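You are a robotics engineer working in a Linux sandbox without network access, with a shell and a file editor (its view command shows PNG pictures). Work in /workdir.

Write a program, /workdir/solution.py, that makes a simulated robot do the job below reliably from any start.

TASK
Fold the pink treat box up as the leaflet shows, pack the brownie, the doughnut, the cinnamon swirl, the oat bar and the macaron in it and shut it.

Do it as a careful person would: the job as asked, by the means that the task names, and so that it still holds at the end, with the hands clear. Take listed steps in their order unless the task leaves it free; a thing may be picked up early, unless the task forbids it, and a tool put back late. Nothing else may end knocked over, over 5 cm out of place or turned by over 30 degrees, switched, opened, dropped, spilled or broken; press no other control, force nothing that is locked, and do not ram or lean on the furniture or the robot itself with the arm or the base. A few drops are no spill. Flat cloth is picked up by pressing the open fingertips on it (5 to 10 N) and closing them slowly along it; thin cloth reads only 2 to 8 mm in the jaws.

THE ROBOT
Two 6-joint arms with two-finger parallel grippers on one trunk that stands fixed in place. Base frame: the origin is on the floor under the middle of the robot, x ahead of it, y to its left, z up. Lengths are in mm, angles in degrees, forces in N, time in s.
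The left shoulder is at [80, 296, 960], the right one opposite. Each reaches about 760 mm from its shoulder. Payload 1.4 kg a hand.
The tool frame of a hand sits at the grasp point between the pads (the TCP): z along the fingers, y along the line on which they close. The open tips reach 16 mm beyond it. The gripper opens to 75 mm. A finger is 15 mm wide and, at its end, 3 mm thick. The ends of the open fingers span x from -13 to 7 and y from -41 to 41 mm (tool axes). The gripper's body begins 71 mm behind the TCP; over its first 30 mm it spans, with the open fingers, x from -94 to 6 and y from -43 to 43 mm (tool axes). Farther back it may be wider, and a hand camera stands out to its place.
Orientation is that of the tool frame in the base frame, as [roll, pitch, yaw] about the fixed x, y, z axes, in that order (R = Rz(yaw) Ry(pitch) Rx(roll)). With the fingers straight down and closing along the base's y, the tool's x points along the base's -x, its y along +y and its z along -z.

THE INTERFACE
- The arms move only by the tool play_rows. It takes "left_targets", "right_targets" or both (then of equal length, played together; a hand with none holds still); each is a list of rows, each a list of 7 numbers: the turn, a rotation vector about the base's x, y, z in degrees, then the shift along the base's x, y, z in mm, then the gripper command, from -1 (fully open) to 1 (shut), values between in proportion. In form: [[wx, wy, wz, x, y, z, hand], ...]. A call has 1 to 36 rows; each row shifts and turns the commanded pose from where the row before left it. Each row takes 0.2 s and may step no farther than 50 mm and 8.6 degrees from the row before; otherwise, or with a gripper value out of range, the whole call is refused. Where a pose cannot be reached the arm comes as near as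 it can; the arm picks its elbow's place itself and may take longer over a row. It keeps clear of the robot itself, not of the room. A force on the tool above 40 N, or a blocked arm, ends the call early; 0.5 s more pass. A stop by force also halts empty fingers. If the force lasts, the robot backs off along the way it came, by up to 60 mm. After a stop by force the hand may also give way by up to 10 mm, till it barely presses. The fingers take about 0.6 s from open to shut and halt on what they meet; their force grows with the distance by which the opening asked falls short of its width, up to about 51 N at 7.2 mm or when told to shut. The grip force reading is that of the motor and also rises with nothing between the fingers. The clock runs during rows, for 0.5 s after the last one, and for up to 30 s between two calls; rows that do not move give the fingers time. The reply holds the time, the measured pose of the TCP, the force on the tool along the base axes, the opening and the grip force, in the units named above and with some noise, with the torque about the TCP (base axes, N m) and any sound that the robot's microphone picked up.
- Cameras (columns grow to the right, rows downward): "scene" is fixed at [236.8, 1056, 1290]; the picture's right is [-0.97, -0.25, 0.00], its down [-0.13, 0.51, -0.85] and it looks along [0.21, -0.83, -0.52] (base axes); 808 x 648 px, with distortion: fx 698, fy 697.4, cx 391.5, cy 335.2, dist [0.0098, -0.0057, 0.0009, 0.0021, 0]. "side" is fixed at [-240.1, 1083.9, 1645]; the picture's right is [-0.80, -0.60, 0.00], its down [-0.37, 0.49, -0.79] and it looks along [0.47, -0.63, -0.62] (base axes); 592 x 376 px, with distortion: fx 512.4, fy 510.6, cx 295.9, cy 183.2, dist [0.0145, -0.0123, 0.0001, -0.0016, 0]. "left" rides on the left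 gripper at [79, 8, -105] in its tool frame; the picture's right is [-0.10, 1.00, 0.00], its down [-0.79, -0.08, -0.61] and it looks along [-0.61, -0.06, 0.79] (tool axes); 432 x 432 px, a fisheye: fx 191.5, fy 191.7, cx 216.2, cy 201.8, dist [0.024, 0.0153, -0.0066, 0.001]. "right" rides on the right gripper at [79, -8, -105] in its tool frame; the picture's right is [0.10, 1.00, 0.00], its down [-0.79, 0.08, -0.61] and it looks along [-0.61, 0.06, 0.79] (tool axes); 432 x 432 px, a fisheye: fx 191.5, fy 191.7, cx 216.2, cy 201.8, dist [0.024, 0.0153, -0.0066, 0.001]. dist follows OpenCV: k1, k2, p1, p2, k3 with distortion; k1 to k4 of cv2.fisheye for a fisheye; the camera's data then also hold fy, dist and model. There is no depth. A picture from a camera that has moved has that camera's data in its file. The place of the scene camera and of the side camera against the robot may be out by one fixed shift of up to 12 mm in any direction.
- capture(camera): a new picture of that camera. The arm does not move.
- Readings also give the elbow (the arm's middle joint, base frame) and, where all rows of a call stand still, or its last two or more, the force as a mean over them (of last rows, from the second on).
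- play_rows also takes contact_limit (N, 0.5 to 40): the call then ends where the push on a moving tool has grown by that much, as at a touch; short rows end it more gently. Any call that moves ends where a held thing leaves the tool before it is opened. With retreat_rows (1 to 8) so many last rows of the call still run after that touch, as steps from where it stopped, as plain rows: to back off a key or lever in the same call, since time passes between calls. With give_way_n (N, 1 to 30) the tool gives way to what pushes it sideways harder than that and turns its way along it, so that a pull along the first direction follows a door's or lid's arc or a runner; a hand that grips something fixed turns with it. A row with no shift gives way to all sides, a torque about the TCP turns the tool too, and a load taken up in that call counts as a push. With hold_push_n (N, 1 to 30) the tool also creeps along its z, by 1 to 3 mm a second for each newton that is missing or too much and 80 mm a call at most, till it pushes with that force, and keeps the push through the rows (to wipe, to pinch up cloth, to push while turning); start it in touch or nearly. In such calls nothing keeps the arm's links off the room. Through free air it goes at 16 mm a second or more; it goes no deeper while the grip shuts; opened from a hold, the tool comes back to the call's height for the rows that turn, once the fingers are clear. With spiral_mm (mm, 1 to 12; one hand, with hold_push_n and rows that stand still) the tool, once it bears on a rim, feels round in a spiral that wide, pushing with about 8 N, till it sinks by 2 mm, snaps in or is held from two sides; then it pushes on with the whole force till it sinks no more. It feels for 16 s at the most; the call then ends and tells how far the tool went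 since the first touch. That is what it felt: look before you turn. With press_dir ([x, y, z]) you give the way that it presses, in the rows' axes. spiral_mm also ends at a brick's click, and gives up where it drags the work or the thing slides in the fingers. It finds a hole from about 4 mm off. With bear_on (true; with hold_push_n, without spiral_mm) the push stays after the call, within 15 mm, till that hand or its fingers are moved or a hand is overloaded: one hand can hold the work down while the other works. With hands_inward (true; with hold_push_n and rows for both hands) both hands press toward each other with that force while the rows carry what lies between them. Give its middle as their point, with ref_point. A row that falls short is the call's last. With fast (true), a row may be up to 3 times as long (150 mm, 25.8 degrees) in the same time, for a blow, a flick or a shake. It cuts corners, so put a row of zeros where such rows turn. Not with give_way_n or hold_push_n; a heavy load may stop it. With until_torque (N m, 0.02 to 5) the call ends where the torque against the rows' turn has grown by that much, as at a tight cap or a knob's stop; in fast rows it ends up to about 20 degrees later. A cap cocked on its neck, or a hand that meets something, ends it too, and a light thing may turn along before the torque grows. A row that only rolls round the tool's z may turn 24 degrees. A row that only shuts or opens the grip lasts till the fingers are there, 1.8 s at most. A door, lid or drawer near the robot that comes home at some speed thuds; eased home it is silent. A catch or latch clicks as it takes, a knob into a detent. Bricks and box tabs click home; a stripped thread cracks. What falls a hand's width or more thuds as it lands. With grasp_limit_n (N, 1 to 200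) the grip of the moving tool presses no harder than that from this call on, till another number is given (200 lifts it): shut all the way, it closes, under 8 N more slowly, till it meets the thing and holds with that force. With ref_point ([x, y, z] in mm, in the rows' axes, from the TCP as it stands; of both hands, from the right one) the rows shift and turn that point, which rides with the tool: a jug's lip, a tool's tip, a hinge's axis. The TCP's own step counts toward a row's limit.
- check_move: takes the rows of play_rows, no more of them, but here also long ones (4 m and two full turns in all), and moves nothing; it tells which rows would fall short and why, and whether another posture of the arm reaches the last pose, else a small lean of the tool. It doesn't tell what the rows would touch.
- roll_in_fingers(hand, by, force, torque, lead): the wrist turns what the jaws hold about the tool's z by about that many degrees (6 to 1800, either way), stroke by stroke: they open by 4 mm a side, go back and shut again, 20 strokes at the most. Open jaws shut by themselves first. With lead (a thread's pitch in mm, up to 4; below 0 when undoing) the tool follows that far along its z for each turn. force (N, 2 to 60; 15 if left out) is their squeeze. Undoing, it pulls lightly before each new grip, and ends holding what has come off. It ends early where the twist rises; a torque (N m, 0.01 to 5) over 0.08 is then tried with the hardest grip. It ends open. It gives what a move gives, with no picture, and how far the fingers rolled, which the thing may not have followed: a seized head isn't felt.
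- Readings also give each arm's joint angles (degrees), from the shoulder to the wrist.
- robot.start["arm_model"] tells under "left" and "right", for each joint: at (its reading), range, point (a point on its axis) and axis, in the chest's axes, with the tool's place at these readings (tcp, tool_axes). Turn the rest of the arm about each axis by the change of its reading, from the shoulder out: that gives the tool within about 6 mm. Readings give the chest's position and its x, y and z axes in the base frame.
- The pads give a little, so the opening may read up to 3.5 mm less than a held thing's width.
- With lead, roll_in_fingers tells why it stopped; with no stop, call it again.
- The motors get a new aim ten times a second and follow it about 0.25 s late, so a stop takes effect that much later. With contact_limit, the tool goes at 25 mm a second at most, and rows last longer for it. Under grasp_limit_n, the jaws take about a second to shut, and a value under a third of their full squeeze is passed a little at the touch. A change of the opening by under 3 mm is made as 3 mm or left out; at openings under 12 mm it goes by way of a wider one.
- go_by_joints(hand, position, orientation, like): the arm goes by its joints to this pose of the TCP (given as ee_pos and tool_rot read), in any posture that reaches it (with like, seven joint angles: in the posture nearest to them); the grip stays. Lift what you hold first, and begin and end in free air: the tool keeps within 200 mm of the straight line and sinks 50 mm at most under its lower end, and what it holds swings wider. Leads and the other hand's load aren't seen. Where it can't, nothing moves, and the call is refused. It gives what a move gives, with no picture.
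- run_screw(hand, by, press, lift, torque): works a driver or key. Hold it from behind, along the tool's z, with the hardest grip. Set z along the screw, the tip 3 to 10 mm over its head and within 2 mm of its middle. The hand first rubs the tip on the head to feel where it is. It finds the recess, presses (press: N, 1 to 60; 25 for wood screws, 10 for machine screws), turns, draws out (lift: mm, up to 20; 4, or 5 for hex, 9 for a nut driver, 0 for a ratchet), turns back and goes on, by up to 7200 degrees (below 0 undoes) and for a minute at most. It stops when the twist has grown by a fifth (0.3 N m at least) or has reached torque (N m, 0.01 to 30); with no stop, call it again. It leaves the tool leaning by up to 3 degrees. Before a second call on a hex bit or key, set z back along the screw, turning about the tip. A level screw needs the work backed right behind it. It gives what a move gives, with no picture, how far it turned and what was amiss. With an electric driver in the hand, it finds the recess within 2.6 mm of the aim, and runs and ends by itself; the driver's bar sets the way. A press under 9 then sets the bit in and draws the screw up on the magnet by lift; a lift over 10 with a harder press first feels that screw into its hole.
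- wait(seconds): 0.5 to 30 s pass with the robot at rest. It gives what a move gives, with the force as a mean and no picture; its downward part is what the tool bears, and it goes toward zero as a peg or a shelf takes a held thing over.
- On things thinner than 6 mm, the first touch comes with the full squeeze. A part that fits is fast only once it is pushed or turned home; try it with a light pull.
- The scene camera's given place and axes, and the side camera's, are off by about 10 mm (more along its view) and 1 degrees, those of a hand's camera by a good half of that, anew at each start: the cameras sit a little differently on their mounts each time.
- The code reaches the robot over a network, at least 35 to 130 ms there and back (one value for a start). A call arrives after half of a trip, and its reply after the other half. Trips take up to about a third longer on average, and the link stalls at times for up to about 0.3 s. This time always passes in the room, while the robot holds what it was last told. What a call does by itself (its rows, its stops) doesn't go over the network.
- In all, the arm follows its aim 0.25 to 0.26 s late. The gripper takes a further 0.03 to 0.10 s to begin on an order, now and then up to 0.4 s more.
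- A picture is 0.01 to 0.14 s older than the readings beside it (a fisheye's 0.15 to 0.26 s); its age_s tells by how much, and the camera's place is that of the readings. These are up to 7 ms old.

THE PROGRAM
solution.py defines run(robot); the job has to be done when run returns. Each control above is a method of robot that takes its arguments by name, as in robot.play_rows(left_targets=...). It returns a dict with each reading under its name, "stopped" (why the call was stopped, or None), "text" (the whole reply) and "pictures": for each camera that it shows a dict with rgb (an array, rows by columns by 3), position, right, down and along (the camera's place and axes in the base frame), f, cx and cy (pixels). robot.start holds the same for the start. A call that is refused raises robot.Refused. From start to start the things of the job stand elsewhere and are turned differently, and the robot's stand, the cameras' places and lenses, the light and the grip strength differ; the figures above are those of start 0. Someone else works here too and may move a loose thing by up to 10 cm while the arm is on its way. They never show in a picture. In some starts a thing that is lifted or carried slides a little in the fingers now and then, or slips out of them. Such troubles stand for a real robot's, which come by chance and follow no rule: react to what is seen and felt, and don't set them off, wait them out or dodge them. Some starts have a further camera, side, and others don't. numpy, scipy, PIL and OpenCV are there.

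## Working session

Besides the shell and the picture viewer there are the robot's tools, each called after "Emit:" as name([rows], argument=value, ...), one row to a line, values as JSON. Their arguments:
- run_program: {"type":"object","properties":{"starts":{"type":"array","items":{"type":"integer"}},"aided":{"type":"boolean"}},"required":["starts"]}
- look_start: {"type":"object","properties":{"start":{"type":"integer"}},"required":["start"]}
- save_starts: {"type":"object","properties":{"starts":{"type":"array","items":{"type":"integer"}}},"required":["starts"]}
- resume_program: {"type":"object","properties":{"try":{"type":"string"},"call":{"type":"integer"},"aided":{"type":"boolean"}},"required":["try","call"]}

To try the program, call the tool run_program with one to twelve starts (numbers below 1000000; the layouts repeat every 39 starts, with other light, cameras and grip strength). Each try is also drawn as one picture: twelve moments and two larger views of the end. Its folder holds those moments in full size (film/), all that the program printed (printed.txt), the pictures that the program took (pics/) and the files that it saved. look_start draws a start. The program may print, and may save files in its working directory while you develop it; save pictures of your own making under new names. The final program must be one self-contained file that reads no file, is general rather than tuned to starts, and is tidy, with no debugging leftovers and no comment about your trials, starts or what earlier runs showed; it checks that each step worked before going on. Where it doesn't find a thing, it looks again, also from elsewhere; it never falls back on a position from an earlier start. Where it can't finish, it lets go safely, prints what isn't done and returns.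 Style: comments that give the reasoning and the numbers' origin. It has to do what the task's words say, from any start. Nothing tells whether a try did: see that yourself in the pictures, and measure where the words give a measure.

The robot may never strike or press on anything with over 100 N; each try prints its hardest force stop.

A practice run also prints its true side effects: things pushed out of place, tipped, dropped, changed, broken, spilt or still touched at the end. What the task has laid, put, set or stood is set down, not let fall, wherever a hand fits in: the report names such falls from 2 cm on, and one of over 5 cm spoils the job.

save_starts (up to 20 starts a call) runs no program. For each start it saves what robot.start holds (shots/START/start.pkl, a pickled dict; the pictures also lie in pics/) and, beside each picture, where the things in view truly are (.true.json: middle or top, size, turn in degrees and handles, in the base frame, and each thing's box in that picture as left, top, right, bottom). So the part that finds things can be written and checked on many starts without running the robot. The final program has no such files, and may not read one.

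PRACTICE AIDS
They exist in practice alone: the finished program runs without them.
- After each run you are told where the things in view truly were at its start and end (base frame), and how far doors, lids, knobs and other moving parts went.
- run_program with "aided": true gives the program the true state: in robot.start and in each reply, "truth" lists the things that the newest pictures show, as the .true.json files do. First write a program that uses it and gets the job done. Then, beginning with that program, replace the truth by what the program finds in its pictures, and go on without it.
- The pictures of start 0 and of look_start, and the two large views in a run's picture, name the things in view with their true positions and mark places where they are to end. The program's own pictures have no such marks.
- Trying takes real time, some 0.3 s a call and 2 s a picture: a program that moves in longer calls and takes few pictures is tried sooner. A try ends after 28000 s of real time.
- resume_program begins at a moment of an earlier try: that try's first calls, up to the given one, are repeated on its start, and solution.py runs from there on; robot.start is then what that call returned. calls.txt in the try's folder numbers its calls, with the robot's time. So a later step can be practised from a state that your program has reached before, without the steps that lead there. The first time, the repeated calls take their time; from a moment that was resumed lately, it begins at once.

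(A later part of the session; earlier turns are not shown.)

```bash
cd /workdir; cat src/1_geom.py src/4_arm.py
```

```text
"""Fold the pink treat box, pack the five treats in it and shut it.

The blank is modelled as rigid panels on hinges and is followed with the hand cameras, which
also calibrate the arms against it.  Creased card springs back about half way, so each flap is
folded well past its final angle.  Every step is checked by sight, feel or sound and is tried
again where it has not worked.  Units are mm, degrees, N and s throughout.
"""
import itertools
import operator
import re
from contextlib import suppress

import cv2
import numpy as np
from scipy.optimize import least_squares
from scipy.spatial.transform import Rotation


class Failed(Exception):
    """A step cannot be completed."""


class Stopped(Exception):
    """A move ended early; the step that made it may begin again."""


# ------------------------------------------------------------------------------- geometry

EX, EY, EZ = np.eye(3)
TABLE = 740.0                       # height of the table top, as measured by touch


def vec(*a):
    return np.array(a, float)


def sin(deg):
    return np.sin(np.radians(deg))


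def cos(deg):
    return np.cos(np.radians(deg))


def polar(deg):
    return vec(cos(deg), sin(deg))


def bearing(v):
    return np.degrees(np.arctan2(v[1], v[0]))


def norm(v):
    return np.linalg.norm(v, axis=-1)


def turn(axis, deg=1.0):
    """Rotation matrix about a unit axis, or of a rotation vector in degrees."""
    return cv2.Rodrigues(np.radians(deg) * np.asarray(axis, float))[0]


def rotvec(R):
    return np.degrees(Rotation.from_matrix(R[:3, :3]).as_rotvec())


def pose(R=np.eye(3), p=(0, 0, 0)):
    T = np.eye(4)
    T[:3, :3], T[:3, 3] = R, p
    return T


def shift(*p):
    return pose(p=p)


def planar(x, y, yaw, z=0.0):
    return pose(turn(EZ, yaw), (x, y, z))


def twist(x):
    """The pose given by a rotation vector and a shift."""
    return pose(turn(x[:3]), x[3:6])


def inv(T):
    return pose(T[:3, :3].T, -T[:3, :3].T @ T[:3, 3])


def apply(T, p):
    return np.asarray(p, float) @ T[:3, :3].T + T[:3, 3]


def yaw_of(T):
    return bearing(T[:3, 0])


def climb(score, x, steps, levels):
    """Maximise a score that has no derivative: pattern search with halving steps."""
    x, best = np.array(x, float), score(x)
    for level in range(levels):
        for _ in range(12):
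            before = best
            for step in np.diag(steps) / 2 ** level:
                for trial in (x + step, x - step):
                    value = score(trial)
                    if value > best:
                        x, best = trial, value
                        break
            if best == before:
                break
    return x, best


# ------------------------------------------------------------------------------- the arms

# Link lengths, mounts and joint ranges are those of robot.start["arm_model"], reduced to a
# closed form: a slewing joint, three joints in an upright plane, a side swing and a roll.
MOUNT = {"left": vec(60, 300, 960), "right": vec(60, -300, 960)}
UPPER_ARM, FOREARM, WRIST, ELBOW_CRANK = 264.0, 252.2, 74.0, 13.76
WRIST_TO_TCP = vec(44, 0, 166.3)
JOINT_MIN, JOINT_MAX = vec(-148, -88, 2, -88, -88, -118), vec(148, 118, 175, 88, 88, 118)
# N mm per degree, from how far the joints give under known forces.
STIFFNESS = np.radians(vec(400, 380, 420, 15, 14.3, 11)) * 1000
TIP = vec(0, 0, 16)                 # midway between the fingertips, in the tool frame
DOWN = np.diag([-1.0, 1.0, -1.0])   # fingers straight down, closing along y


def forward(side, q):
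    """Tool pose at the joint angles q."""
    out, across = vec(*polar(q[0]), 0), vec(*polar(q[0] + 90), 0)

    def link(elevation):
        return cos(elevation) * out + sin(elevation) * EZ

    last = 90 - q[1] - q[2] - q[3]
    wrist = (MOUNT[side] + 20 * out + UPPER_ARM * link(90 - q[1])
             + FOREARM * link(90 + ELBOW_CRANK - q[1] - q[2]) + WRIST * link(last))
    z = cos(q[4]) * link(last) + sin(q[4]) * across
    y = cos(q[4]) * across - sin(q[4]) * link(last)
    R = np.column_stack([link(last - 90), y, z]) @ turn(EZ, q[5])
    return pose(R, wrist + R @ WRIST_TO_TCP)


def solve(side, T):
    """Joint angles for a tool pose, and how much farther the arm could stretch."""
    x, z = T[:3, 0], T[:3, 2]
    wrist = apply(T, -WRIST_TO_TCP) - MOUNT[side]
    slew = bearing(wrist)
    out, across = vec(*polar(slew), 0), vec(*polar(slew + 90), 0)
    swing = np.degrees(np.arcsin(np.clip(z @ across, -1, 1)))
    last = bearing((-z[2], z @ out)) - 90
    span = vec(wrist @ out - 20, wrist[2]) - WRIST * polar(last)
    bend = (span @ span - UPPER_ARM ** 2 - FOREARM ** 2) / (2 * UPPER_ARM * FOREARM)
    bend = np.degrees(np.arccos(np.clip(bend, -1, 1)))
    lift = 90 - bearing(span) - bearing(vec(UPPER_ARM, 0) + FOREARM * polar(bend))
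    elbow = bend + ELBOW_CRANK
    unrolled = sin(last) * out - cos(last) * EZ
    q = vec(slew, lift, elbow, 90 - last - lift - elbow, swing,
            bearing((unrolled @ x, -unrolled @ T[:3, 1])))
    return q, UPPER_ARM + FOREARM - norm(span)


def joints(side, T):
    return solve(side, T)[0]


def trunk_clearance(side, T):
    """How far the hand is from where check_move stops it: the trunk's beam and the arm's foot."""
    camera = apply(T, (79, 0, -105))
    knuckles = apply(T, [(x, y, -60) for x in (0, -85) for y in (-55, 55)])
    return min(norm(np.maximum(camera[::2] - (158, 832), 0)) - 36,
               norm((camera - MOUNT[side])[:2]) - 95,
               (knuckles[:, 0] - 178 + 0.6 * np.maximum(0, knuckles[:, 2] - 875)).min())


def loaded(side, T, force, point=TIP):
    """The pose to command so that the soft arm, held at T, pushes with that force at a point."""
    q = joints(side, T)
    here = apply(forward(side, q), point)
    levers = np.array([apply(forward(side, q + 0.01 * e), point) - here for e in np.eye(6)])
    return forward(side, q + levers @ force / np.radians(0.01) / STIFFNESS)


def hanging(yaw=0.0, lean=0.0, toward=0.0):
    """Fingers down and turned by yaw, then swung by lean to point toward a bearing."""
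    return turn(vec(*polar(toward - 90), 0), lean) @ turn(EZ, yaw) @ DOWN


def tool_at(R, p, point=TIP):
    """The pose with orientation R that has that point of the tool at p."""
    return pose(R, np.asarray(p, float) - R @ point)


def finger_thickness(height):
    """Thickness of a finger at a height over its tip, as the cameras show it."""
    return np.interp(height, [0, 26, 45, 70], [3, 7, 13, 22])


# ------------------------------------------------------------------------- moving the arms

OPEN = 75.0                         # widest opening of the jaws


class Link:
    """The robot, with its newest readings and the sounds heard so far."""

    def __init__(self, robot):
        self.robot, self.readings, self.sounds = robot, robot.start, ""
        self.food = False                           # whether treats may lie in or over the box
        self.lose_commands()

    def read(self, side):
        turned = Rotation.from_euler("xyz", self.readings[side + "_tool_rot"], degrees=True)
        return pose(turned.as_matrix(), self.readings[side + "_ee_pos"])

    def lose_commands(self):
        """After a stop both arms are commanded to where they are, give or take some millimetres."""
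        self.commands, self.adrift = {side: self.read(side) for side in MOUNT}, set(MOUNT)

    def call(self, control, **arguments):
        try:
            reply = getattr(self.robot, control)(**arguments)
        except self.robot.Refused as refusal:
            raise Stopped(str(refusal)) from refusal
        if "left_ee_pos" in reply:
            self.readings = reply
        self.sounds += str(reply.get("heard", ""))
        return reply

    def capture(self, camera):
        return View(self.call("capture", camera=camera)["pictures"][camera], self.food)

    def wait(self, seconds):
        self.call("wait", seconds=seconds)


class Arm:
    """One arm, moved in true poses by way of its calibration."""

    def __init__(self, link, side):
        self.link, self.side, self.calibration = link, side, Calibration(side)
        self.target, self.opening = self.now, self.gap

    def reading(self, name):
        return self.link.readings[f"{self.side}_{name}"]

    @property
    def read(self):
        return self.link.read(self.side)

    @property
    def now(self):
        return self.calibration.true(self.read)

    @property
    def gap(self):
        return self.reading("finger_gap")

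    @property
    def pressing(self):
        """How hard the hand presses down."""
        return self.reading("ft_force")[2]

    def margin(self, T):
        """Positive where the arm can take a pose: the degrees left, with 2 mm counting as one."""
        q, stretch = solve(self.side, shift(*-self.calibration.foot) @ T)
        q = q - self.calibration.offsets
        return min(*(q - JOINT_MIN), *(JOINT_MAX - q), stretch / 2,
                   trunk_clearance(self.side, forward(self.side, q)) / 2)

    def trim(self, asked, wanted):
        """The next push to ask for: near the trunk the arm is up to twice as stiff as reckoned."""
        return np.clip(asked + np.clip(0.6 * (wanted - self.pressing), -8, 9), -6, wanted + 7)

    def view(self):
        self.link.wait(0.5)                         # a picture is older than the readings beside it
        view = self.link.capture(self.side)
        view.pose = self.calibration.camera(self.read, view.pose)
        return view

    def rows_to(self, target, opening, pace, twirl):
        """The rows that take the commanded pose to a true pose."""
        def remaining():
            return np.r_[rotvec(goal @ inv(command)), (goal - command)[:3, 3]]

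        self.target, self.opening = target, opening
        command, goal = self.link.commands[self.side], self.calibration.read(target)
        count = max(1, norm(remaining()[:3]) / twirl, norm(remaining()[3:]) / pace)
        for left in range(int(np.ceil(count)), 0, -1):
            row = np.round(remaining() / left, 1)           # as the robot rounds them
            command[:] = pose(turn(row[:3]) @ command[:3, :3], command[:3, 3] + row[3:])
            yield np.r_[row, np.clip(1 - 2 * opening / OPEN, -1, 1)].tolist()

    def follow(self, way, pace=25.0, twirl=7.0, squeeze=None):
        """Go through (pose, opening) pairs, by at most pace mm and twirl degrees a row."""
        legs, rows = zip(*[(leg, row) for leg, stop in enumerate(way)
                           for row in self.rows_to(*stop, pace, twirl)])
        limit = {"grasp_limit_n": squeeze} if squeeze else {}
        for i in range(0, len(rows), 36):
            reply = self.link.call("play_rows", **{self.side + "_targets": list(rows[i:i + 36])},
                                   **limit)
            why = reply["stopped"] or next((reply[k] for k in reply if "out of reach" in k), None)
            if why:
                self.link.lose_commands()
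                # Card that yields in the jaws counts as lost; check_grip tells whether it is.
                eased = re.search(r"row (\d+).*held thing left", why)
                if not eased or self.link.food:
                    raise Stopped(f"{self.side} arm: {why}")
                return self.follow(way[legs[:i + int(eased[1])][-1]:], pace, twirl)

    def move(self, target, opening=None, rows=1, **options):
        """Go to a pose, and stay there for the rest of the rows."""
        self.follow([(target, self.opening if opening is None else opening)] * rows, **options)

    def check_grip(self, what, least, most):
        """Wait until the jaws have come to rest, and see that they hold something that thick."""
        for _ in range(6):
            before = self.gap
            self.move(self.target)
            if abs(self.gap - before) < 0.4:
                break
        if not least < self.gap < most:
            raise Stopped(f"the {what} is not between the fingers")

    def above(self, T, height):
        """The pose with the tips over T's at that height, as upright as the reach allows."""
        tips = np.maximum(apply(T, TIP), (-np.inf, -np.inf, TABLE + height))
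        upright = Rotation.align_vectors([-EZ], [T[:3, 2]])[0].as_matrix() @ T[:3, :3]
        outward = bearing(tips - MOUNT[self.side])
        options = [tool_at(hanging(yaw, lean, outward) @ DOWN @ upright, tips)
                   for lean in range(0, 61, 5) for yaw in (0, -8, 8, -16, 16, -30, 30)]
        return max(options, key=lambda option: min(9, self.margin(option)))

    def travel(self, target, opening, height=80, pace=45, squeeze=200):
        """Up to a height over the table, across and down to the target."""
        stations = [self.now, self.above(self.now, height), self.above(target, height), target]
        way = []
        for leg, (a, b) in enumerate(zip(stations, stations[1:])):
            # Turning joint by joint never crosses a limit; the tips are kept on their line.
            qa, qb = joints(self.side, a), joints(self.side, b)
            for k in np.linspace(0, 1, int(np.abs(qb - qa).max() / 7.5) + 2)[1:]:
                T = forward(self.side, qa + k * (qb - qa))
                off = apply((1 - k) * a + k * b - T, TIP)
                T = shift(*(np.maximum(off, 0) * EZ if leg == 1 else off)) @ T
                short = 10 - trunk_clearance(self.side, self.calibration.read(T))
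                way.append((shift(np.clip(short, 0, 40) * (k < 1), 0, 0) @ T,
                            opening if leg else self.opening))
        self.follow(way, pace, 8.3, squeeze)

    def park(self):
        """Out of the way of the other arm and of the cameras."""
        rest = vec(320, 440, 950) if self.side == "left" else vec(300, -400, 930)
        if norm(apply(self.now, TIP) - rest) > 30:
            self.travel(tool_at(hanging(), rest), OPEN, 150)

    def anchor(self):
        """After a stop, make the commanded pose known again: rows only ever add to it."""
        if self.side in self.link.adrift:
            here = self.calibration.read(self.now)
            angles = Rotation.from_matrix(here[:3, :3]).as_euler("xyz", degrees=True)
            self.link.call("go_by_joints", hand=self.side, position=here[:3, 3].tolist(),
                           orientation=angles.tolist(), like=self.reading("joint angles"))
            self.link.commands[self.side] = here
            self.link.adrift.remove(self.side)

    def withdraw(self):
        """Let go, back out along the fingers and move away from the other hand."""
        aside = shift(0, np.sign(MOUNT[self.side][1] - self.now[1, 3]) * 70, 0)
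        for _ in range(3):
            with suppress(Stopped):
                if apply(self.now, TIP)[2] < TABLE + 110:
                    gap = OPEN if self.gap > 1 else 0
                    self.move(self.now @ shift(0, 0, -4), gap, rows=3, squeeze=200)
                    self.move(shift(0, 0, 25) @ self.now @ shift(0, 0, -45), pace=12)
                self.move(self.above(aside @ self.now, 130))
                return self.anchor()
            with suppress(Stopped):
                self.anchor()
```

```bash
cd /workdir; cat src/8a_treats.py src/8c_shut.py; cat tools/tplan.py; grep -n "margin(" src/*.py
```

```text
# ----------------------------------------------------------------------- finding the treats

BOARD, BOARD_HEIGHT = vec(95, 125), 12.0            # half sizes and thickness of the serving board
# Half sizes (one for what is round), height, the heights between which it shows its own colour,
# and its place in the box: the round ones at the back, which is filled first.
TREATS = {"macaron": ((21.5,), 24, (4, 20), (0, 41)),
          "cinnamon swirl": ((26,), 22, (6, 16), (54, 35)),
          "doughnut": ((26,), 23, (8, 16), (-54, 35)),
          "oat bar": ((37.5, 20), 22, (22,), (34, -25)),
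          "brownie": ((25, 25), 28, (0, 28), (-45, -25))}
# Logs of red/green, blue/green, brightness and grain, less those of the board: their means and
# spreads as measured in pictures.  A thing with several looks has several rows.
COLOURS = [
    ("brownie", (0.01, 0.30, -0.85, 0.37), (0.073, 0.18, 0.17, 0.64)),
    ("doughnut", (0.07, -0.02, 0.08, 0.72), (0.036, 0.08, 0.18, 0.37)),
    ("doughnut", (-0.05, 0.20, 0.18, 0.93), (0.057, 0.1, 0.18, 0.35)),
    ("cinnamon swirl", (0.08, 0.05, -0.22, 0.74), (0.056, 0.11, 0.16, 0.39)),
    ("oat bar", (0.06, -0.14, 0.07, -0.03), (0.026, 0.08, 0.1, 0.45)),
    ("macaron", (-0.53, 0.02, 0.25, 0.10), (0.038, 0.057, 0.12, 0.64)),
    ("board", (0.00, -0.01, 0.00, -0.20), (0.012, 0.024, 0.067, 0.29)),
    ("board", (0.02, -0.06, -0.23, 0.46), (0.047, 0.094, 0.16, 0.41)),
    ("board", (-0.02, 0.05, 0.10, -0.24), (0.015, 0.028, 0.072, 0.35)),
    ("table", (-0.56, 0.40, 0.03, -0.74), (0.025, 0.038, 0.16, 0.63)),
    ("card", (0.00, 0.69, 0.29, -0.56), (0.045, 0.053, 0.17, 0.75)),
    ("robot", (-0.32, 0.66, -0.55, -0.16), (0.032, 0.061, 0.22, 0.76)),
    ("unknown", (-0.1, 0.2, -0.1, 0.5), (0.3, 0.4, 0.6, 1))]


def footprint(half, z=0.0):
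    """Outline of a disc (one half size) or a rectangle (two)."""
    if len(half) == 1:
        return np.array([(*half[0] * polar(angle), z) for angle in range(0, 360, 20)])
    return edge_points(symmetric(half * vec(1, -1), half), 15, 0)[0] + z * EZ


def distance(beyond):
    """Least signed distance of points from a block, given how far each lies beyond its faces."""
    return (norm(beyond.clip(0)) + beyond.max(axis=-1).clip(None, 0)).min(axis=-1)


def finger(gap, side):
    """Points on one finger in the tool frame; it widens toward the hand's body."""
    return np.array([(x, side * (gap / 2 + y), 16 - up)
                     for up in range(0, 89, 8) for y in (0, finger_thickness(up))
                     for x in np.linspace(7, -np.interp(up, (0, 25, 45, 60, 70),
                                                        (12, 26, 42, 62, 94)), 5)])


class Treat:
    """A treat, and where it was last seen."""

    def __init__(self, name):
        self.half, self.height, coloured, self.slot = TREATS[name]
        self.name, self.width, self.pose = name, 2 * self.half[-1], None
        self.opening = min(OPEN, self.width + 24)
        # The blurred rim does not count for its colour.
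        self.hull = np.concatenate([footprint(0.93 * vec(*self.half), z) for z in coloured])
        self.symmetry = 15 if len(self.half) == 1 else 90 if np.ptp(self.half) == 0 else 180

    def distance(self, points):
        p = apply(inv(self.pose), points)
        across = np.abs(p[..., :2]) if len(self.half) == 2 else norm(p[..., None, :2])
        return distance(np.concatenate([across - self.half, p[..., 2:] - self.height], axis=-1))


class Sight:
    """A hand camera's view with, for each thing, the chance that a pixel shows it."""

    def __init__(self, arm):
        self.view = view = arm.view()
        light = np.log(view.rgb.sum(axis=2))
        colour = cv2.GaussianBlur(np.dstack([view.red, view.blue, light]), (0, 0), 1)
        self.slope = np.hypot(*map(norm, np.gradient(colour, axis=(0, 1))))
        grain = cv2.medianBlur(np.uint8(np.minimum(1000 * self.slope, 255)), 9)
        colour = np.dstack([colour, np.log(np.float32(grain) + 5)])
        # The oat bar differs from the board by less than the light on the board varies, so each
        # pixel is compared with the plain wood around it.
        self.wood = wood = (view.blue < -0.45) & (np.abs(view.red) < 0.13)
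        colour -= np.median(colour[wood], axis=0) if wood.sum() > 8000 else (0, -0.7, 0.6, 3)
        for limits in ((0.12, 0.25, 0.5, 0.4), (0.04, 0.09, 0.2, 0.4)):
            plain = np.float32((np.abs(colour) < limits).all(axis=2))
            colour -= (cv2.blur(colour * plain[..., None], (121, 121))
                       / (cv2.blur(plain, (121, 121)) + 0.03)[..., None])
        odds = {}
        for name, mean, spread in COLOURS:              # Student's t with 8 degrees of freedom
            squares = np.float32(((colour - mean) / spread) ** 2).sum(axis=2)
            odds[name] = odds.get(name, 0) + (1 + squares / 8) ** -6 / float(np.prod(spread))
        fingers = sum(self.mask(arm.now, finger(arm.gap, side)) for side in (1, -1))
        clear = cv2.dilate(fingers, np.ones((5, 5))) == 0
        self.chance = {name: clear * odds[name] / sum(odds.values()) for name in odds}

    def mask(self, T, points):
        hull = cv2.convexHull(np.int32(16 * self.view.project(apply(T, points))))
        return cv2.fillConvexPoly(np.zeros(self.slope.shape, np.uint8), hull, 1, shift=4)

    def covers(self, treat, T):
        """Whether a treat at T would lie within the lens's circle and not behind the hand."""
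        pixels = self.view.project(apply(T, treat.hull)) - [self.view.data[k] for k in ("cx", "cy")]
        return (norm(pixels).max() < 205 and pixels[:, 1].max() < 30
                and sum(self.chance.values())[self.mask(T, treat.hull) > 0].mean() > 0.92)

    def search(self, image, half, height, yaws, region):
        """(x, y, yaw) at which a footprint covers the most of an image within a region."""
        image = np.float32(image * self.mask(shift(0, 0, height), region * (1, 1, 0)))
        return match([self.view], [image], height, 4, [footprint(half)], yaws)[0]

    def fit(self, treat, place, z):
        """A treat's pose near a place, by colour and outline, and how well it shows (0 to 1)."""
        alike = ("cinnamon swirl", "doughnut")
        inside = sum(self.chance[name] for name in (alike if treat.name in alike else [treat.name]))
        inside -= 0.4 * (sum(self.chance.values()) - self.chance["robot"])
        outline = 10 * self.slope.clip(0, 0.08) - 0.5

        def score(place):
            mask = self.mask(planar(*place, z), treat.hull)
            rim = cv2.morphologyEx(mask, cv2.MORPH_GRADIENT, np.ones((3, 3)))
            return inside[mask > 0].sum() + outline[rim > 0].sum()

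        T = planar(*climb(score, place, (4, 4, 6 * (len(treat.half) - 1)), 4)[0], z)
        mask = self.mask(T, treat.hull) > 0
        return T, self.chance[treat.name][mask].sum() / (mask.sum() + 100)


# ------------------------------------------------------------------------------- shutting

class Lid:
    """Shuts the lid.  The left hand pushes it from behind; the right hand first keeps the box
    from sliding away and then serves as a shoehorn for the flap."""

    HORN = vec(-10, 0, 16)          # the corner of the right fingertips that is lowest when canted

    def __init__(self, box, left, right):
        self.box, self.left, self.right = box, left, right
        self.back = Hinge(box, left, (0, 79), 90,
                          [(-20, 150, 70), (-40, 10, 160), (-40, 0, 100), (0, -130, 56)])
        self.front = Hinge(box, right, (10, 79), -90,
                           [(-45, 160, 35), (5, 190, 76), (-28, 141, 48)], CANTS[4:])

    def pushing(self, angle, r, lean, force=0.0, wall=90.0, off=0.0):
        """The left fingertips on the lid's back, r from its hinge."""
        normal = polar(wall + angle - 90)
        spot = 53.2 * polar(wall) + r * polar(wall + angle) + (CARD + off) * normal + (0, CARD / 2)
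        return self.back.at(lean, *spot, TIP, *force * normal[::-1]), 0

    def horn(self, lean, u, z, force=0.0):
        return self.front.at(lean, u, z, self.HORN, 0, force), 0

    def swing_over(self):
        """Raise the lid and hold it 30 degrees short of shut."""
        box, left, right = self.box, self.left, self.right
        wall, angle = box.angles["back wall"], box.angles["lid"]

        def under(wall, lean, depth, off=0.0):
            """The side of the fingers against the lid's far edge, that far up from their tips."""
            edge = 53.2 * polar(wall) + 149.3 * polar(wall + angle)
            spot = edge - depth * polar(lean + 90) + (finger_thickness(depth) + off) * polar(lean)
            return self.back.at(lean, *spot), 0

        low = wall + angle < 65
        height = 165 if low else 235

        def behind():
            return (under(wall, -20, 40, 40) if low else self.pushing(angle, 115, -40, 0, wall, 30))[0]

        # From behind the lid the camera would see only its shadowed side, so it looks from above.
        box.approach(left, lambda: left.above(behind(), height), 0, height)
        left.travel(behind(), 0, height)
        self.front.approach(-45, 185, 40, self.HORN, 0, 90)
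        right.follow([self.horn(-45, 160, 35)])
        box.expect({"back wall": (48, 20, 90), "lid": (35, 0, 70)})     # if it has to be let go
        if low:
            left.follow([under(wall + (75 - wall - angle) * k, -20 - 20 * k, 40 - 10 * k)
                         for k in np.linspace(0, 1, 10)], pace=20)
        left.follow([self.pushing(angle, 115, -40), self.pushing(angle, 70, -40, 1.5)], pace=20)
        box.pose = box.pose @ shift(0, -6, 0)       # it has slid up to the right hand
        left.follow([self.pushing(a, 70 + 0.7 * a, a / 6 - 40, 2.5 - a / 50)
                     for a in np.linspace(angle + 5, 60, 12)]
                    # Back toward the hinge, to leave room; the crease takes 150 N mm.
                    + [self.pushing(60, r, -30, 150 / r) for r in np.linspace(110, 35, 8)], pace=12)

    def tuck(self):
        """Bend the flap under, and let it slide down the right fingers into the box."""
        box, left, right = self.box, self.left, self.right

        def flap_edge():
            angle = box.angles["back wall"] + box.angles["lid"]
            return ((53.2 * polar(box.angles["back wall"]) + 147.8 * polar(angle)
                     + 44 * polar(angle + box.angles["flap"])) * (-1, 1) + (0, CARD / 2))

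        box.expect({"back wall": (88, 84, 90), "lid": (66, 45, 75), "flap": (57, 30, 80)})
        right.follow([self.horn(-45, 225, 45), self.horn(-35, 225, 100)])
        box.look(right)
        right.follow([self.horn(-10, *flap_edge() + (30, 0)), self.horn(5, *flap_edge() + (18, -12))])
        box.look(right)
        u, z = flap_edge() + (6, -12)
        # The fingertips end 8 mm inside the front wall and 9 mm below its top.
        right.follow([self.horn(5 - 30 * k, u + (141 - u) * k, z + (63 - z) * k ** 0.7, 3.5 * k)
                      for k in np.linspace(0, 1, 16)] + [self.horn(-25, 141, 63, 3.5)] * 3
                     + [self.horn(-28, 141, 48, 3.5)] * 3, pace=6)
        left.follow([self.pushing(a, r, -30, 4) for a, r in ((62, 50), (64, 65), (68, 70), (76, 74),
                                                            (83, 78), (83, 78))], pace=3)
        right.follow([self.horn(-35, 155, 70, 1), self.horn(-35, 190, 110)], pace=12)
        right.park()

    def press_home(self):
        left = self.left
        left.follow([self.pushing(a, r, -10, 3) for a, r in ((83, 100), (85, 120), (91, 120))], pace=4)
        left.link.wait(5)                           # the creases set meanwhile
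        left.follow([(shift(0, 0, z) @ left.now, 0) for z in (10, 80)], pace=10)
        left.park()

    def look_from_front(self):
        """From low before the box, a lid that has come up again stands out against the table."""
        self.right.travel(self.horn(-35, 225, 70)[0], 0, 100)
        self.box.look(self.right)
exec(open('/workdir/tools/lib.py').read())
import types
def arm(s): a=Arm.__new__(Arm); a.side=s; a.calibration=Calibration(s); return a
L,R=map(arm,MOUNT)
for s in range(39):
    th=things(s); d=th['doughnut']; B=planar(*d['centre'][:2],d['yaw'],TABLE)@shift(55,0,0); P=apply(B,footprint(BOARD)); P=P[abs(P[:,0]-390)<125]
    y=max(100,P[:,1].max()+105) if len(P) else 100
    p=Packer(Box(None,planar(385,y+5,0,TABLE)),types.SimpleNamespace(edge=280),L,R); p.board=B; r=[]; t0=time.time()
    true={t:planar(*th[t.name]['centre'][:2],th[t.name]['yaw'],752) for t in p.waiting}
    def survey():
        for t in p.waiting: t.pose=true[t]
    def rake(t): true[t]=shift(*-60*polar(bearing(t.pose[:3,3]-MOUNT['right'])),0)@true[t]; r.append('rake-'+t.name[0]); t.pose=None
    def move(t,goal):
        e,a,g,rel=p.plan(t,goal); T=rel@inv(g); true[t]=p.box.pose@goal; t.pose=None; inb=p.in_box(true[t][:2,3])
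        if not inb or e<3: r.append(('' if inb else 'relay-')+f"{t.name[0]}{a.side[0].upper()}{np.degrees(np.arccos(-g[2,2])):.0f}:{e:.0f}")
        return T
    p.survey,p.rake,p.move=survey,rake,move
    while p.waiting: p.pack_one()
    if r: print(s,round(y),*r,end=' || ')
print(time.time()-t0)
src/4_arm.py:66:    def margin(self, T):
src/4_arm.py:134:        return max(options, key=lambda option: min(9, self.margin(option)))
src/5_box.py:68:            if arm.margin(target()) < -6:
src/6_fold.py:20:            return min(8, *(arm.margin(self.at(*n)) for n in needed)) - abs(self.cant) / 10
src/6_fold.py:80:        while top > 32 and arm.margin(self.at(top, -15, CARD, self.inner(width))) < 3:
src/6_fold.py:207:    way = max((1, -1), key=lambda w: min(arm.margin(grip(angle, w))
src/7_walls.py:107:               key=lambda lean: min(5, arm.margin(spot(78, lean))))
src/8b_pack.py:52:        arm, target = max(options(), key=lambda option: min(5, margin(option[0].side, option[1])))
src/8b_pack.py:107:        reach = min(arm.margin(shift(0, 0, z) @ T) for z in (0, 35, 70))
src/8b_pack.py:153:        lean = max(range(0, 61, 5), key=lambda lean: min(3, arm.margin(behind(lean, 0, 9))))
src/9_job.py:31:            arm.travel(max(options, key=lambda T: min(5, arm.margin(T))), OPEN)
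src/9_job.py:103:                arm.margin(planar(*place, TABLE) @ tool_at(hanging(90 * way), (96.5, 0, 30)))
```

```bash
cd /workdir; cat src/9_job.py src/5_box.py
```

```text
# -------------------------------------------------------------------------------- the job

# Calibration poses: how far from the arm's foot they are centred, then for each the hand's
# (yaw, lean, toward) and the fingertips' (ahead, left, height).  They spread all joint angles.
LOOKS = {
    "left": (340, [(0, 0, 0, -20, 30, 150), (80, 0, 0, 0, -40, 110), (80, 30, 0, 60, 20, 80),
                   (0, 30, 90, 0, 100, 80), (0, 30, -90, 20, -70, 80), (-70, 20, 180, -20, 50, 90),
                   (-85, 25, 0, 90, 60, 80), (-85, 0, 0, 40, 20, 50)]),
    "right": (420, [(0, 0, 0, 0, -60, 130), (50, 0, 0, 20, -70, 110), (45, 25, -55, 60, -90, 90),
                    (0, 25, 0, 100, -40, 110), (0, 35, 0, 140, 10, 75), (-40, 30, -30, 90, -20, 75),
                    (-50, 25, 70, 50, 10, 90), (-50, 0, 0, 20, 20, 80)])}


class Job:
    """The steps of the job.  Each one raises Stopped unless it is seen to have worked."""

    def __init__(self, robot):
        self.link = Link(robot)
        self.left, self.right = Arm(self.link, "left"), Arm(self.link, "right")
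        self.box = self.room = self.packer = None

    def calibrate(self, arm, box_sigma):
        centre, looks = LOOKS[arm.side]
        azimuth = bearing(self.box.pose[:3, 3] - MOUNT[arm.side])
        frame, shots = planar(*MOUNT[arm.side][:2], azimuth, TABLE) @ shift(centre, 0, 0), []
        arm.anchor()
        for yaw, lean, toward, *spot in looks:
            options = [frame @ tool_at(hanging(k * yaw, k * lean, toward), spot)
                       for k in (1, 0.85, 0.7, 0.5)]
            arm.travel(max(options, key=lambda T: min(5, arm.margin(T))), OPEN)
            self.link.wait(0.5)
            shots.append((self.link.capture(arm.side), arm.read))
        arm.calibration, self.box.pose = calibrate(arm.side, shots, self.box.pose,
                                                   self.box.angles, box_sigma)
        return [view for view, _ in shots]

    def survey(self):
        cameras = list(self.link.robot.start["pictures"])
        place = find_blank([self.link.capture(camera) for camera in cameras])
        if place is None:
            raise Stopped("the blank is not in sight")
        self.box = Box(self.link, place)
        views = self.calibrate(self.left, (40, 40, 5))
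        self.left.park()
        views += [self.box.register(camera) for camera in cameras if camera not in MOUNT]
        self.room = Room([self.left.view(), self.right.view(), *views], self.box.pose)

    def draw_near(self, hinge):
        """Slide the box under a fingertip until the left hand can work at hinge(box)."""
        arm, box = self.left, self.box

        def ease(place):
            return hinge(Box(self.link, planar(*place, TABLE))).ease

        for _ in range(4):
            if ease(box.place) > 1:
                return
            places = [box.place + (x, y, 0) for x in range(-180, 61, 20) for y in range(-80, 161, 20)
                      if box.place[0] + x > self.room.edge + 85]
            cost = self.room.crowding(places, box.angles) + norm(places - box.place) / 15
            goal = places[np.argmin(cost - [3 * ease(place) for place in places])]
            upright = hanging(bearing(box.pose[:3, 3] - MOUNT["left"]))
            R = arm.above(tool_at(upright, apply(box.pose, (0, 30, 0))), 60)[:3, :3]

            def spot(place, z):
                return tool_at(R, apply(planar(*place, TABLE), (0, 30, z)))

            box.approach(arm, lambda: spot(box.place, 60), 0)
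            # 10 N of pressure; the table's friction then takes about 5.5 N to overcome.
            force = vec(*5.5 * polar(bearing(goal - box.place)), -10)
            route = self.room.route(box.place, goal, box.angles)
            arm.follow([(spot(box.place, 8), 0)]
                       + [(loaded("left", spot(box.place, 1), force * EZ), 0)] * 3
                       + [(loaded("left", spot(place, 1), force), 0) for place in route], pace=10)
            arm.follow([(shift(0, 0, z) @ arm.now, 0) for z in (0, 5, 70)])
            box.pose = planar(*goal, TABLE)
            box.look(arm)
        raise Stopped("the blank does not slide")

    def carry(self, goal):
        """Slide the box to a place by the upright panel that the left hand holds."""
        arm, box = self.left, self.box
        grip = inv(box.pose) @ arm.target
        arm.follow([(planar(*place, TABLE) @ grip, 0)
                    for place in self.room.route(box.place, goal, box.angles)])
        box.pose = planar(*goal, TABLE)

    def bring(self, least_y, tolerance=(15, 25, 8), spot=None):
        """Move the box to its working place by its right side, unless it is there."""
        arm, box = self.left, self.box
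        goal = self.room.place(box.angles, least_y, spot)

        def right_side(box):
            return Hinge(box, arm, (96.5, 0), 0, [(0, 0, 30), (0, 0, 70)])

        for _ in range(3):
            if (np.abs(box.place - goal) < tolerance).all():
                return
            self.draw_near(right_side)
            hinge = right_side(box)
            hinge.way_round = max((1, -1), key=lambda way: min(
                arm.margin(planar(*place, TABLE) @ tool_at(hanging(90 * way), (96.5, 0, 30)))
                for place in (box.place, goal)))
            u = 40 * cos(box.angles["right side"])
            hinge.approach(0, u, 70, TIP, 40, 115)
            arm.follow([(hinge.at(0, u, 32), 40), (hinge.at(0, 0, 32), 0)], squeeze=25)
            arm.check_grip("right side", *ONE_LAYER)
            self.carry(goal)
            arm.follow([(hinge.at(0, u, z), 40) for z in (32, 32, 32, 75)], squeeze=200)
            box.look(arm)
        raise Stopped("the box does not come to its working place")

    def fold_flap(self, name, least_y, top, seconds):
        """Fold a flap from flat.  One that points at the robot is lifted farther out."""
        flap, near = Flap(self.box, self.left, name), name.startswith("left")
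        if flap.angle < 18:
            if near:
                self.bring(least_y, (6, 40, 3), flap.edge)
            flap.lift()
        flap.pinch()
        if near:
            self.carry(self.room.place({**self.box.angles, name: 90}, least_y))
        flap.overfold(top, seconds)
        return flap

    def fold_side(self, name):
        if name == "right side":
            self.draw_near(lambda box: Flap(box, self.left, name))
        else:
            self.bring(190)
        self.fold_flap(name, 190, 136, 6)
        self.box.check(name, 65)

    def calibrate_right(self):
        self.bring(190)
        self.left.park()
        self.calibrate(self.right, (0.5, 0.5, 0.1))
        self.right.park()

    def lift_inner_wall(self):
        self.bring(190)
        Flap(self.box, self.left, "inner wall").lift()

    def fold_ear(self, name):
        self.bring(190, (20, 30, 10))
        fold_ear(self.box, self.left, name)
        self.box.check(name, 60)

    def raise_front(self):
        if self.box.angles["inner wall"] < 12:
            self.lift_inner_wall()
        self.bring(190, (25, 30, 12))
        pin_base(self.box, self.left)
        raise_front_wall(self.box, self.right)
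        self.right.park()
        self.left.move(shift(0, 15, 90) @ self.left.now)
        self.box.check("front wall", 25)

    def lock_front(self):
        box, left, right = self.box, self.left, self.right
        self.bring(140)
        pin_base(box, left)
        hinge = Hinge(box, right, (-55, -79), -90, [(-35, 70, 80), (0, 0, 60), (0, 0, 17)], CANTS[3:])
        square = {name: 90 for name in PANELS if name.endswith(("side", "ear", "front wall"))}
        self.link.sounds, sprung = "", None
        try:
            roll_inner_wall(hinge)
            sprung = box.angles, box.ranges
            box.angles, box.ranges = {**box.angles, **square, "wall top": 55, "inner wall": 121}, {}
            left.follow([(shift(*box.pose[:3, :3] @ away) @ left.now, 0)
                         for away in ((0, 0, 8), (0, 25, 80), (65, 25, 80))])
            for y in (-75, -78, -72, -75):
                if press_wall_top(box, left, 70, y, hinge) and "click" in self.link.sounds:
                    break
        finally:
            if sprung and "click" not in self.link.sounds:
                box.angles, box.ranges = sprung
            left.follow([(left.above(shift(0, y, 0) @ left.now, 100), 0) for y in (10, 130)])
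            if hinge.where(TIP)[1] < 45:
                let_front_wall_go(hinge)
        right.park()
        if "click" not in self.link.sounds:
            raise Stopped("the tabs have not clicked")
        box.angles.update({"wall top": 88, "inner wall": 92})

    def fold_lid_part(self, name):
        self.bring(140, (20, 40, 10))
        if name == "flap":
            # Left at about 55 degrees, it keeps clear of the wings, and is tucked in later.
            self.fold_flap(name, 140, 108, 0)
            self.box.check(name, 35)
        else:
            self.fold_flap(name, 140, 125, 2).flatten(160 if name == "right wing" else 150)
            self.box.check(name, 72)

    def raise_back(self):
        self.bring(140, (20, 40, 10))
        crease_back_wall(self.box, self.left)
        press_wall_top(self.box, self.left, 0, -76)   # each grip on it eases the tabs out a little

    def pack(self):
        if not self.packer:
            self.bring(100, (20, 20, 10))
            self.packer = Packer(self.box, self.room, self.left, self.right)
        self.link.food = True
        self.packer.pack_one()

    def shut(self):
        box, lid = self.box, Lid(self.box, self.left, self.right)
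        self.right.park()
        lid.swing_over()
        try:
            lid.tuck()
            lid.press_home()
        finally:
            box.expect({"back wall": (89, 35, 90), "lid": (91, 25, 93), "flap": (88, 30, 90)})
        lid.look_from_front()
        self.right.park()
        box.check("lid", 175 - box.angles["back wall"])

    def steps(self):
        """(what is done, method, arguments), in order."""
        return [("find the blank", self.survey),
                ("fold the right side", self.fold_side, "right side"),
                ("calibrate the right arm", self.calibrate_right),
                ("fold the left side", self.fold_side, "left side"),
                ("lift the inner wall's edge", self.lift_inner_wall),
                *((f"fold the {where} ear", self.fold_ear, f"{where} ear")
                  for where in ("right front", "left front", "left back", "right back")),
                ("raise the front wall", self.raise_front),
                ("lock the front wall", self.lock_front),
                *((f"fold the lid's {name}", self.fold_lid_part, name)
                  for name in ("flap", "right wing", "left wing")),
                ("raise the back wall", self.raise_back),
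                *((f"pack treat {i + 1} of 5", self.pack) for i in range(len(TREATS))),
                ("shut the lid", self.shut)]

    def clear_hands(self):
        for action in (Arm.withdraw, Arm.park):
            for arm in sorted((self.left, self.right), key=lambda a: -a.now[2, 3]):
                try:
                    action(arm)
                except Stopped as why:
                    print(why)

    def attempt(self, what, method, *arguments):
        for _ in range(4):
            try:
                return method(*arguments)
            except Stopped as why:
                print(f"{what}: {why}")
                self.clear_hands()
                if self.room:
                    self.box.search(self.left.view())
        raise Failed(what)


def run(robot):
    job = Job(robot)
    steps = job.steps()
    for i, step in enumerate(steps):
        try:
            job.attempt(*step)
        except Failed:
            print("Not done:", ", ".join(what for what, *_ in steps[i:]))
            return
    print("The box is folded, packed and shut.")

# ----------------------------------------------------------------- keeping track of the box

class Box:
    """What is known of the box: where it stands and how far its hinges are bent."""

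    def __init__(self, link, place):
        self.link, self.pose, self.angles = link, place, dict(FLAT)
        self.ranges, self.cameras = {}, {}

    def expect(self, hinges):
        """Tell what a move should have left hinges at, and their bounds: {name: (at, low, high)}."""
        self.angles.update({name: hinge[0] for name, hinge in hinges.items()})
        self.ranges = {name: hinge[1:] for name, hinge in hinges.items()}

    def check(self, name, least):
        if self.angles[name] < least:
            raise Stopped(f"the {name} stands at only {self.angles[name]:.0f} degrees")
        self.ranges = {}

    @property
    def place(self):
        return vec(*self.pose[:2, 3], yaw_of(self.pose))

    def register(self, camera):
        """Correct a fixed camera's pose by the flat blank, which the left hand has measured."""
        view = self.link.capture(camera)
        near = fit_area([view], self.pose, FLAT, {})[0]
        seen = view.fit_outline(near, FLAT, (1, 1, 1, 15, 15, 15), {}, (8, 5, 3, 3))[0]
        view.pose = self.cameras[camera] = self.pose @ inv(seen) @ view.pose
        return view

    def fixed_views(self):
        views = [self.link.capture(camera) for camera in self.cameras]
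        for view, T in zip(views, self.cameras.values()):
            view.pose = T
        return views

    def search(self, view):
        """Find the box anew, in a hand's view and those of the fixed cameras."""
        views = [view, *self.fixed_views()]
        fits = [fit_area(views, self.pose @ planar(0, 0, yaw), self.angles, self.ranges)
                for yaw in (0, -35, 35)]
        self.pose, self.angles, _ = max(fits, key=lambda fit: fit[2])

    def look(self, arm):
        """Measure the box from a hand.  Gives how far it has moved at the fingertips."""
        view, tips = arm.view(), apply(arm.now, TIP)
        before = apply(inv(self.pose), tips)
        for last in (False, True):
            seen, angles, count = view.track(self.pose, self.angles, self.ranges)
            if view.agreement(seen, angles) > 0.85:
                break
            if last:
                raise Stopped("the box does not look as it should")
            self.search(view)
        local = apply(inv(seen), tips)
        moved = norm((local - before)[:2])
        if count > 50 or moved > 12:                # a view with few edges can only confirm
            # The box stands level; what tilt the fit has is taken out about the fingertips.
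            self.pose = planar(*tips[:2], yaw_of(seen), TABLE) @ shift(*-local[:2], 0)
        self.angles = angles
        return moved

    def approach(self, arm, target, opening, height=80):
        """Go to target(), a pose near the box, looking on the way: it may have been moved."""
        for _ in range(3):
            if arm.margin(target()) < -6:
                raise Stopped("the box is out of reach")
            arm.travel(arm.above(target(), height), opening, height)
            arm.anchor()
            if self.look(arm) < 25:
                arm.travel(target(), opening, height)
                if self.look(arm) < 12:
                    return
        raise Stopped("the box does not stay in its place")


class Room:
    """Where on the table the box may go."""

    CELL = 5

    def __init__(self, views, blank):
        """The first of the views is that of the parked left hand."""
        grids = [top_view(view, np.maximum(view.table, view.pink * view.silhouette(blank, FLAT)),
                          TABLE, self.CELL) for view in views]
        _, x, y = grids[0]
        free = np.uint8(np.max([grid[0] for grid in grids], axis=0) > 0.5)
        free = cv2.morphologyEx(free, cv2.MORPH_CLOSE, np.ones((5, 5)))
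        # From elsewhere than over the near edge, its green face would pass for part of the top.
        self.corner, self.edge = vec(x[0, 0], y[0, 0]), x[0, np.argmax(grids[0][0].mean(axis=0) > 0.3)]
        free[x < self.edge + 10] = 1                # card may stand out over the near edge
        self.clearance = self.CELL * (cv2.distanceTransform(free, cv2.DIST_L2, 3)
                                      - cv2.distanceTransform(1 - free, cv2.DIST_L2, 3))

    def crowding(self, places, angles):
        """For each (x, y, yaw) of the box, by how much it falls short of 20 mm of clearance."""
        if angles["front wall"] > 40:               # it then stands over the board and the treats
            angles = {**angles, "front wall": 85}
        outline = np.concatenate([apply(T, CORNERS[n]) for n, T in panel_poses(angles).items()])
        points = np.array([apply(planar(*place), outline)[:, :2] for place in places])
        return (20 - sample(self.clearance, (points - self.corner) / self.CELL).min(axis=1)).clip(0)

    def place(self, angles, least_y, spot=None):
        """A free (x, y, yaw) near the right arm, with the whole base on the table.

        Between x = 370 and 405 the left arm reaches all hinges.  Given a spot of the blank, it is
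        one where a fingertip can be pressed on the table there instead: past the table's edge,
        and past x = 280, for nearer to the trunk the force readings are too coarse."""
        xs = np.maximum(np.arange(370, 406 if spot is None else 476, 5), self.edge + 108)
        places = np.array(list(itertools.product(xs, range(least_y, 340, 10), (0, -5, 5, -10, 10))))
        cost = np.abs(places - (385, least_y, 0)) @ (0.2, 0.15, 0.5) + self.crowding(places, angles)
        if spot is not None:
            out = vec(*(apply(planar(*place), spot)[0] for place in places))
            cost += 2 * (max(280, self.edge + 20) - out).clip(0)
        return places[np.argmin(cost)]

    def route(self, start, goal, angles):
        """Places from start to goal, bowed aside as far as is needed to miss the other things."""
        k = np.linspace(0, 1, 13)[:, None]
        routes = {(x, y, 0): start + k * (goal - start) + 4 * k * (1 - k) * (x, y, 0)
                  for x in (0, -20, 20) for y in (0, -20, 20, 40, 60)}
        return routes[min(routes, key=lambda bow: norm(bow) / 10
                          + norm(self.crowding(routes[bow], angles)))]
```

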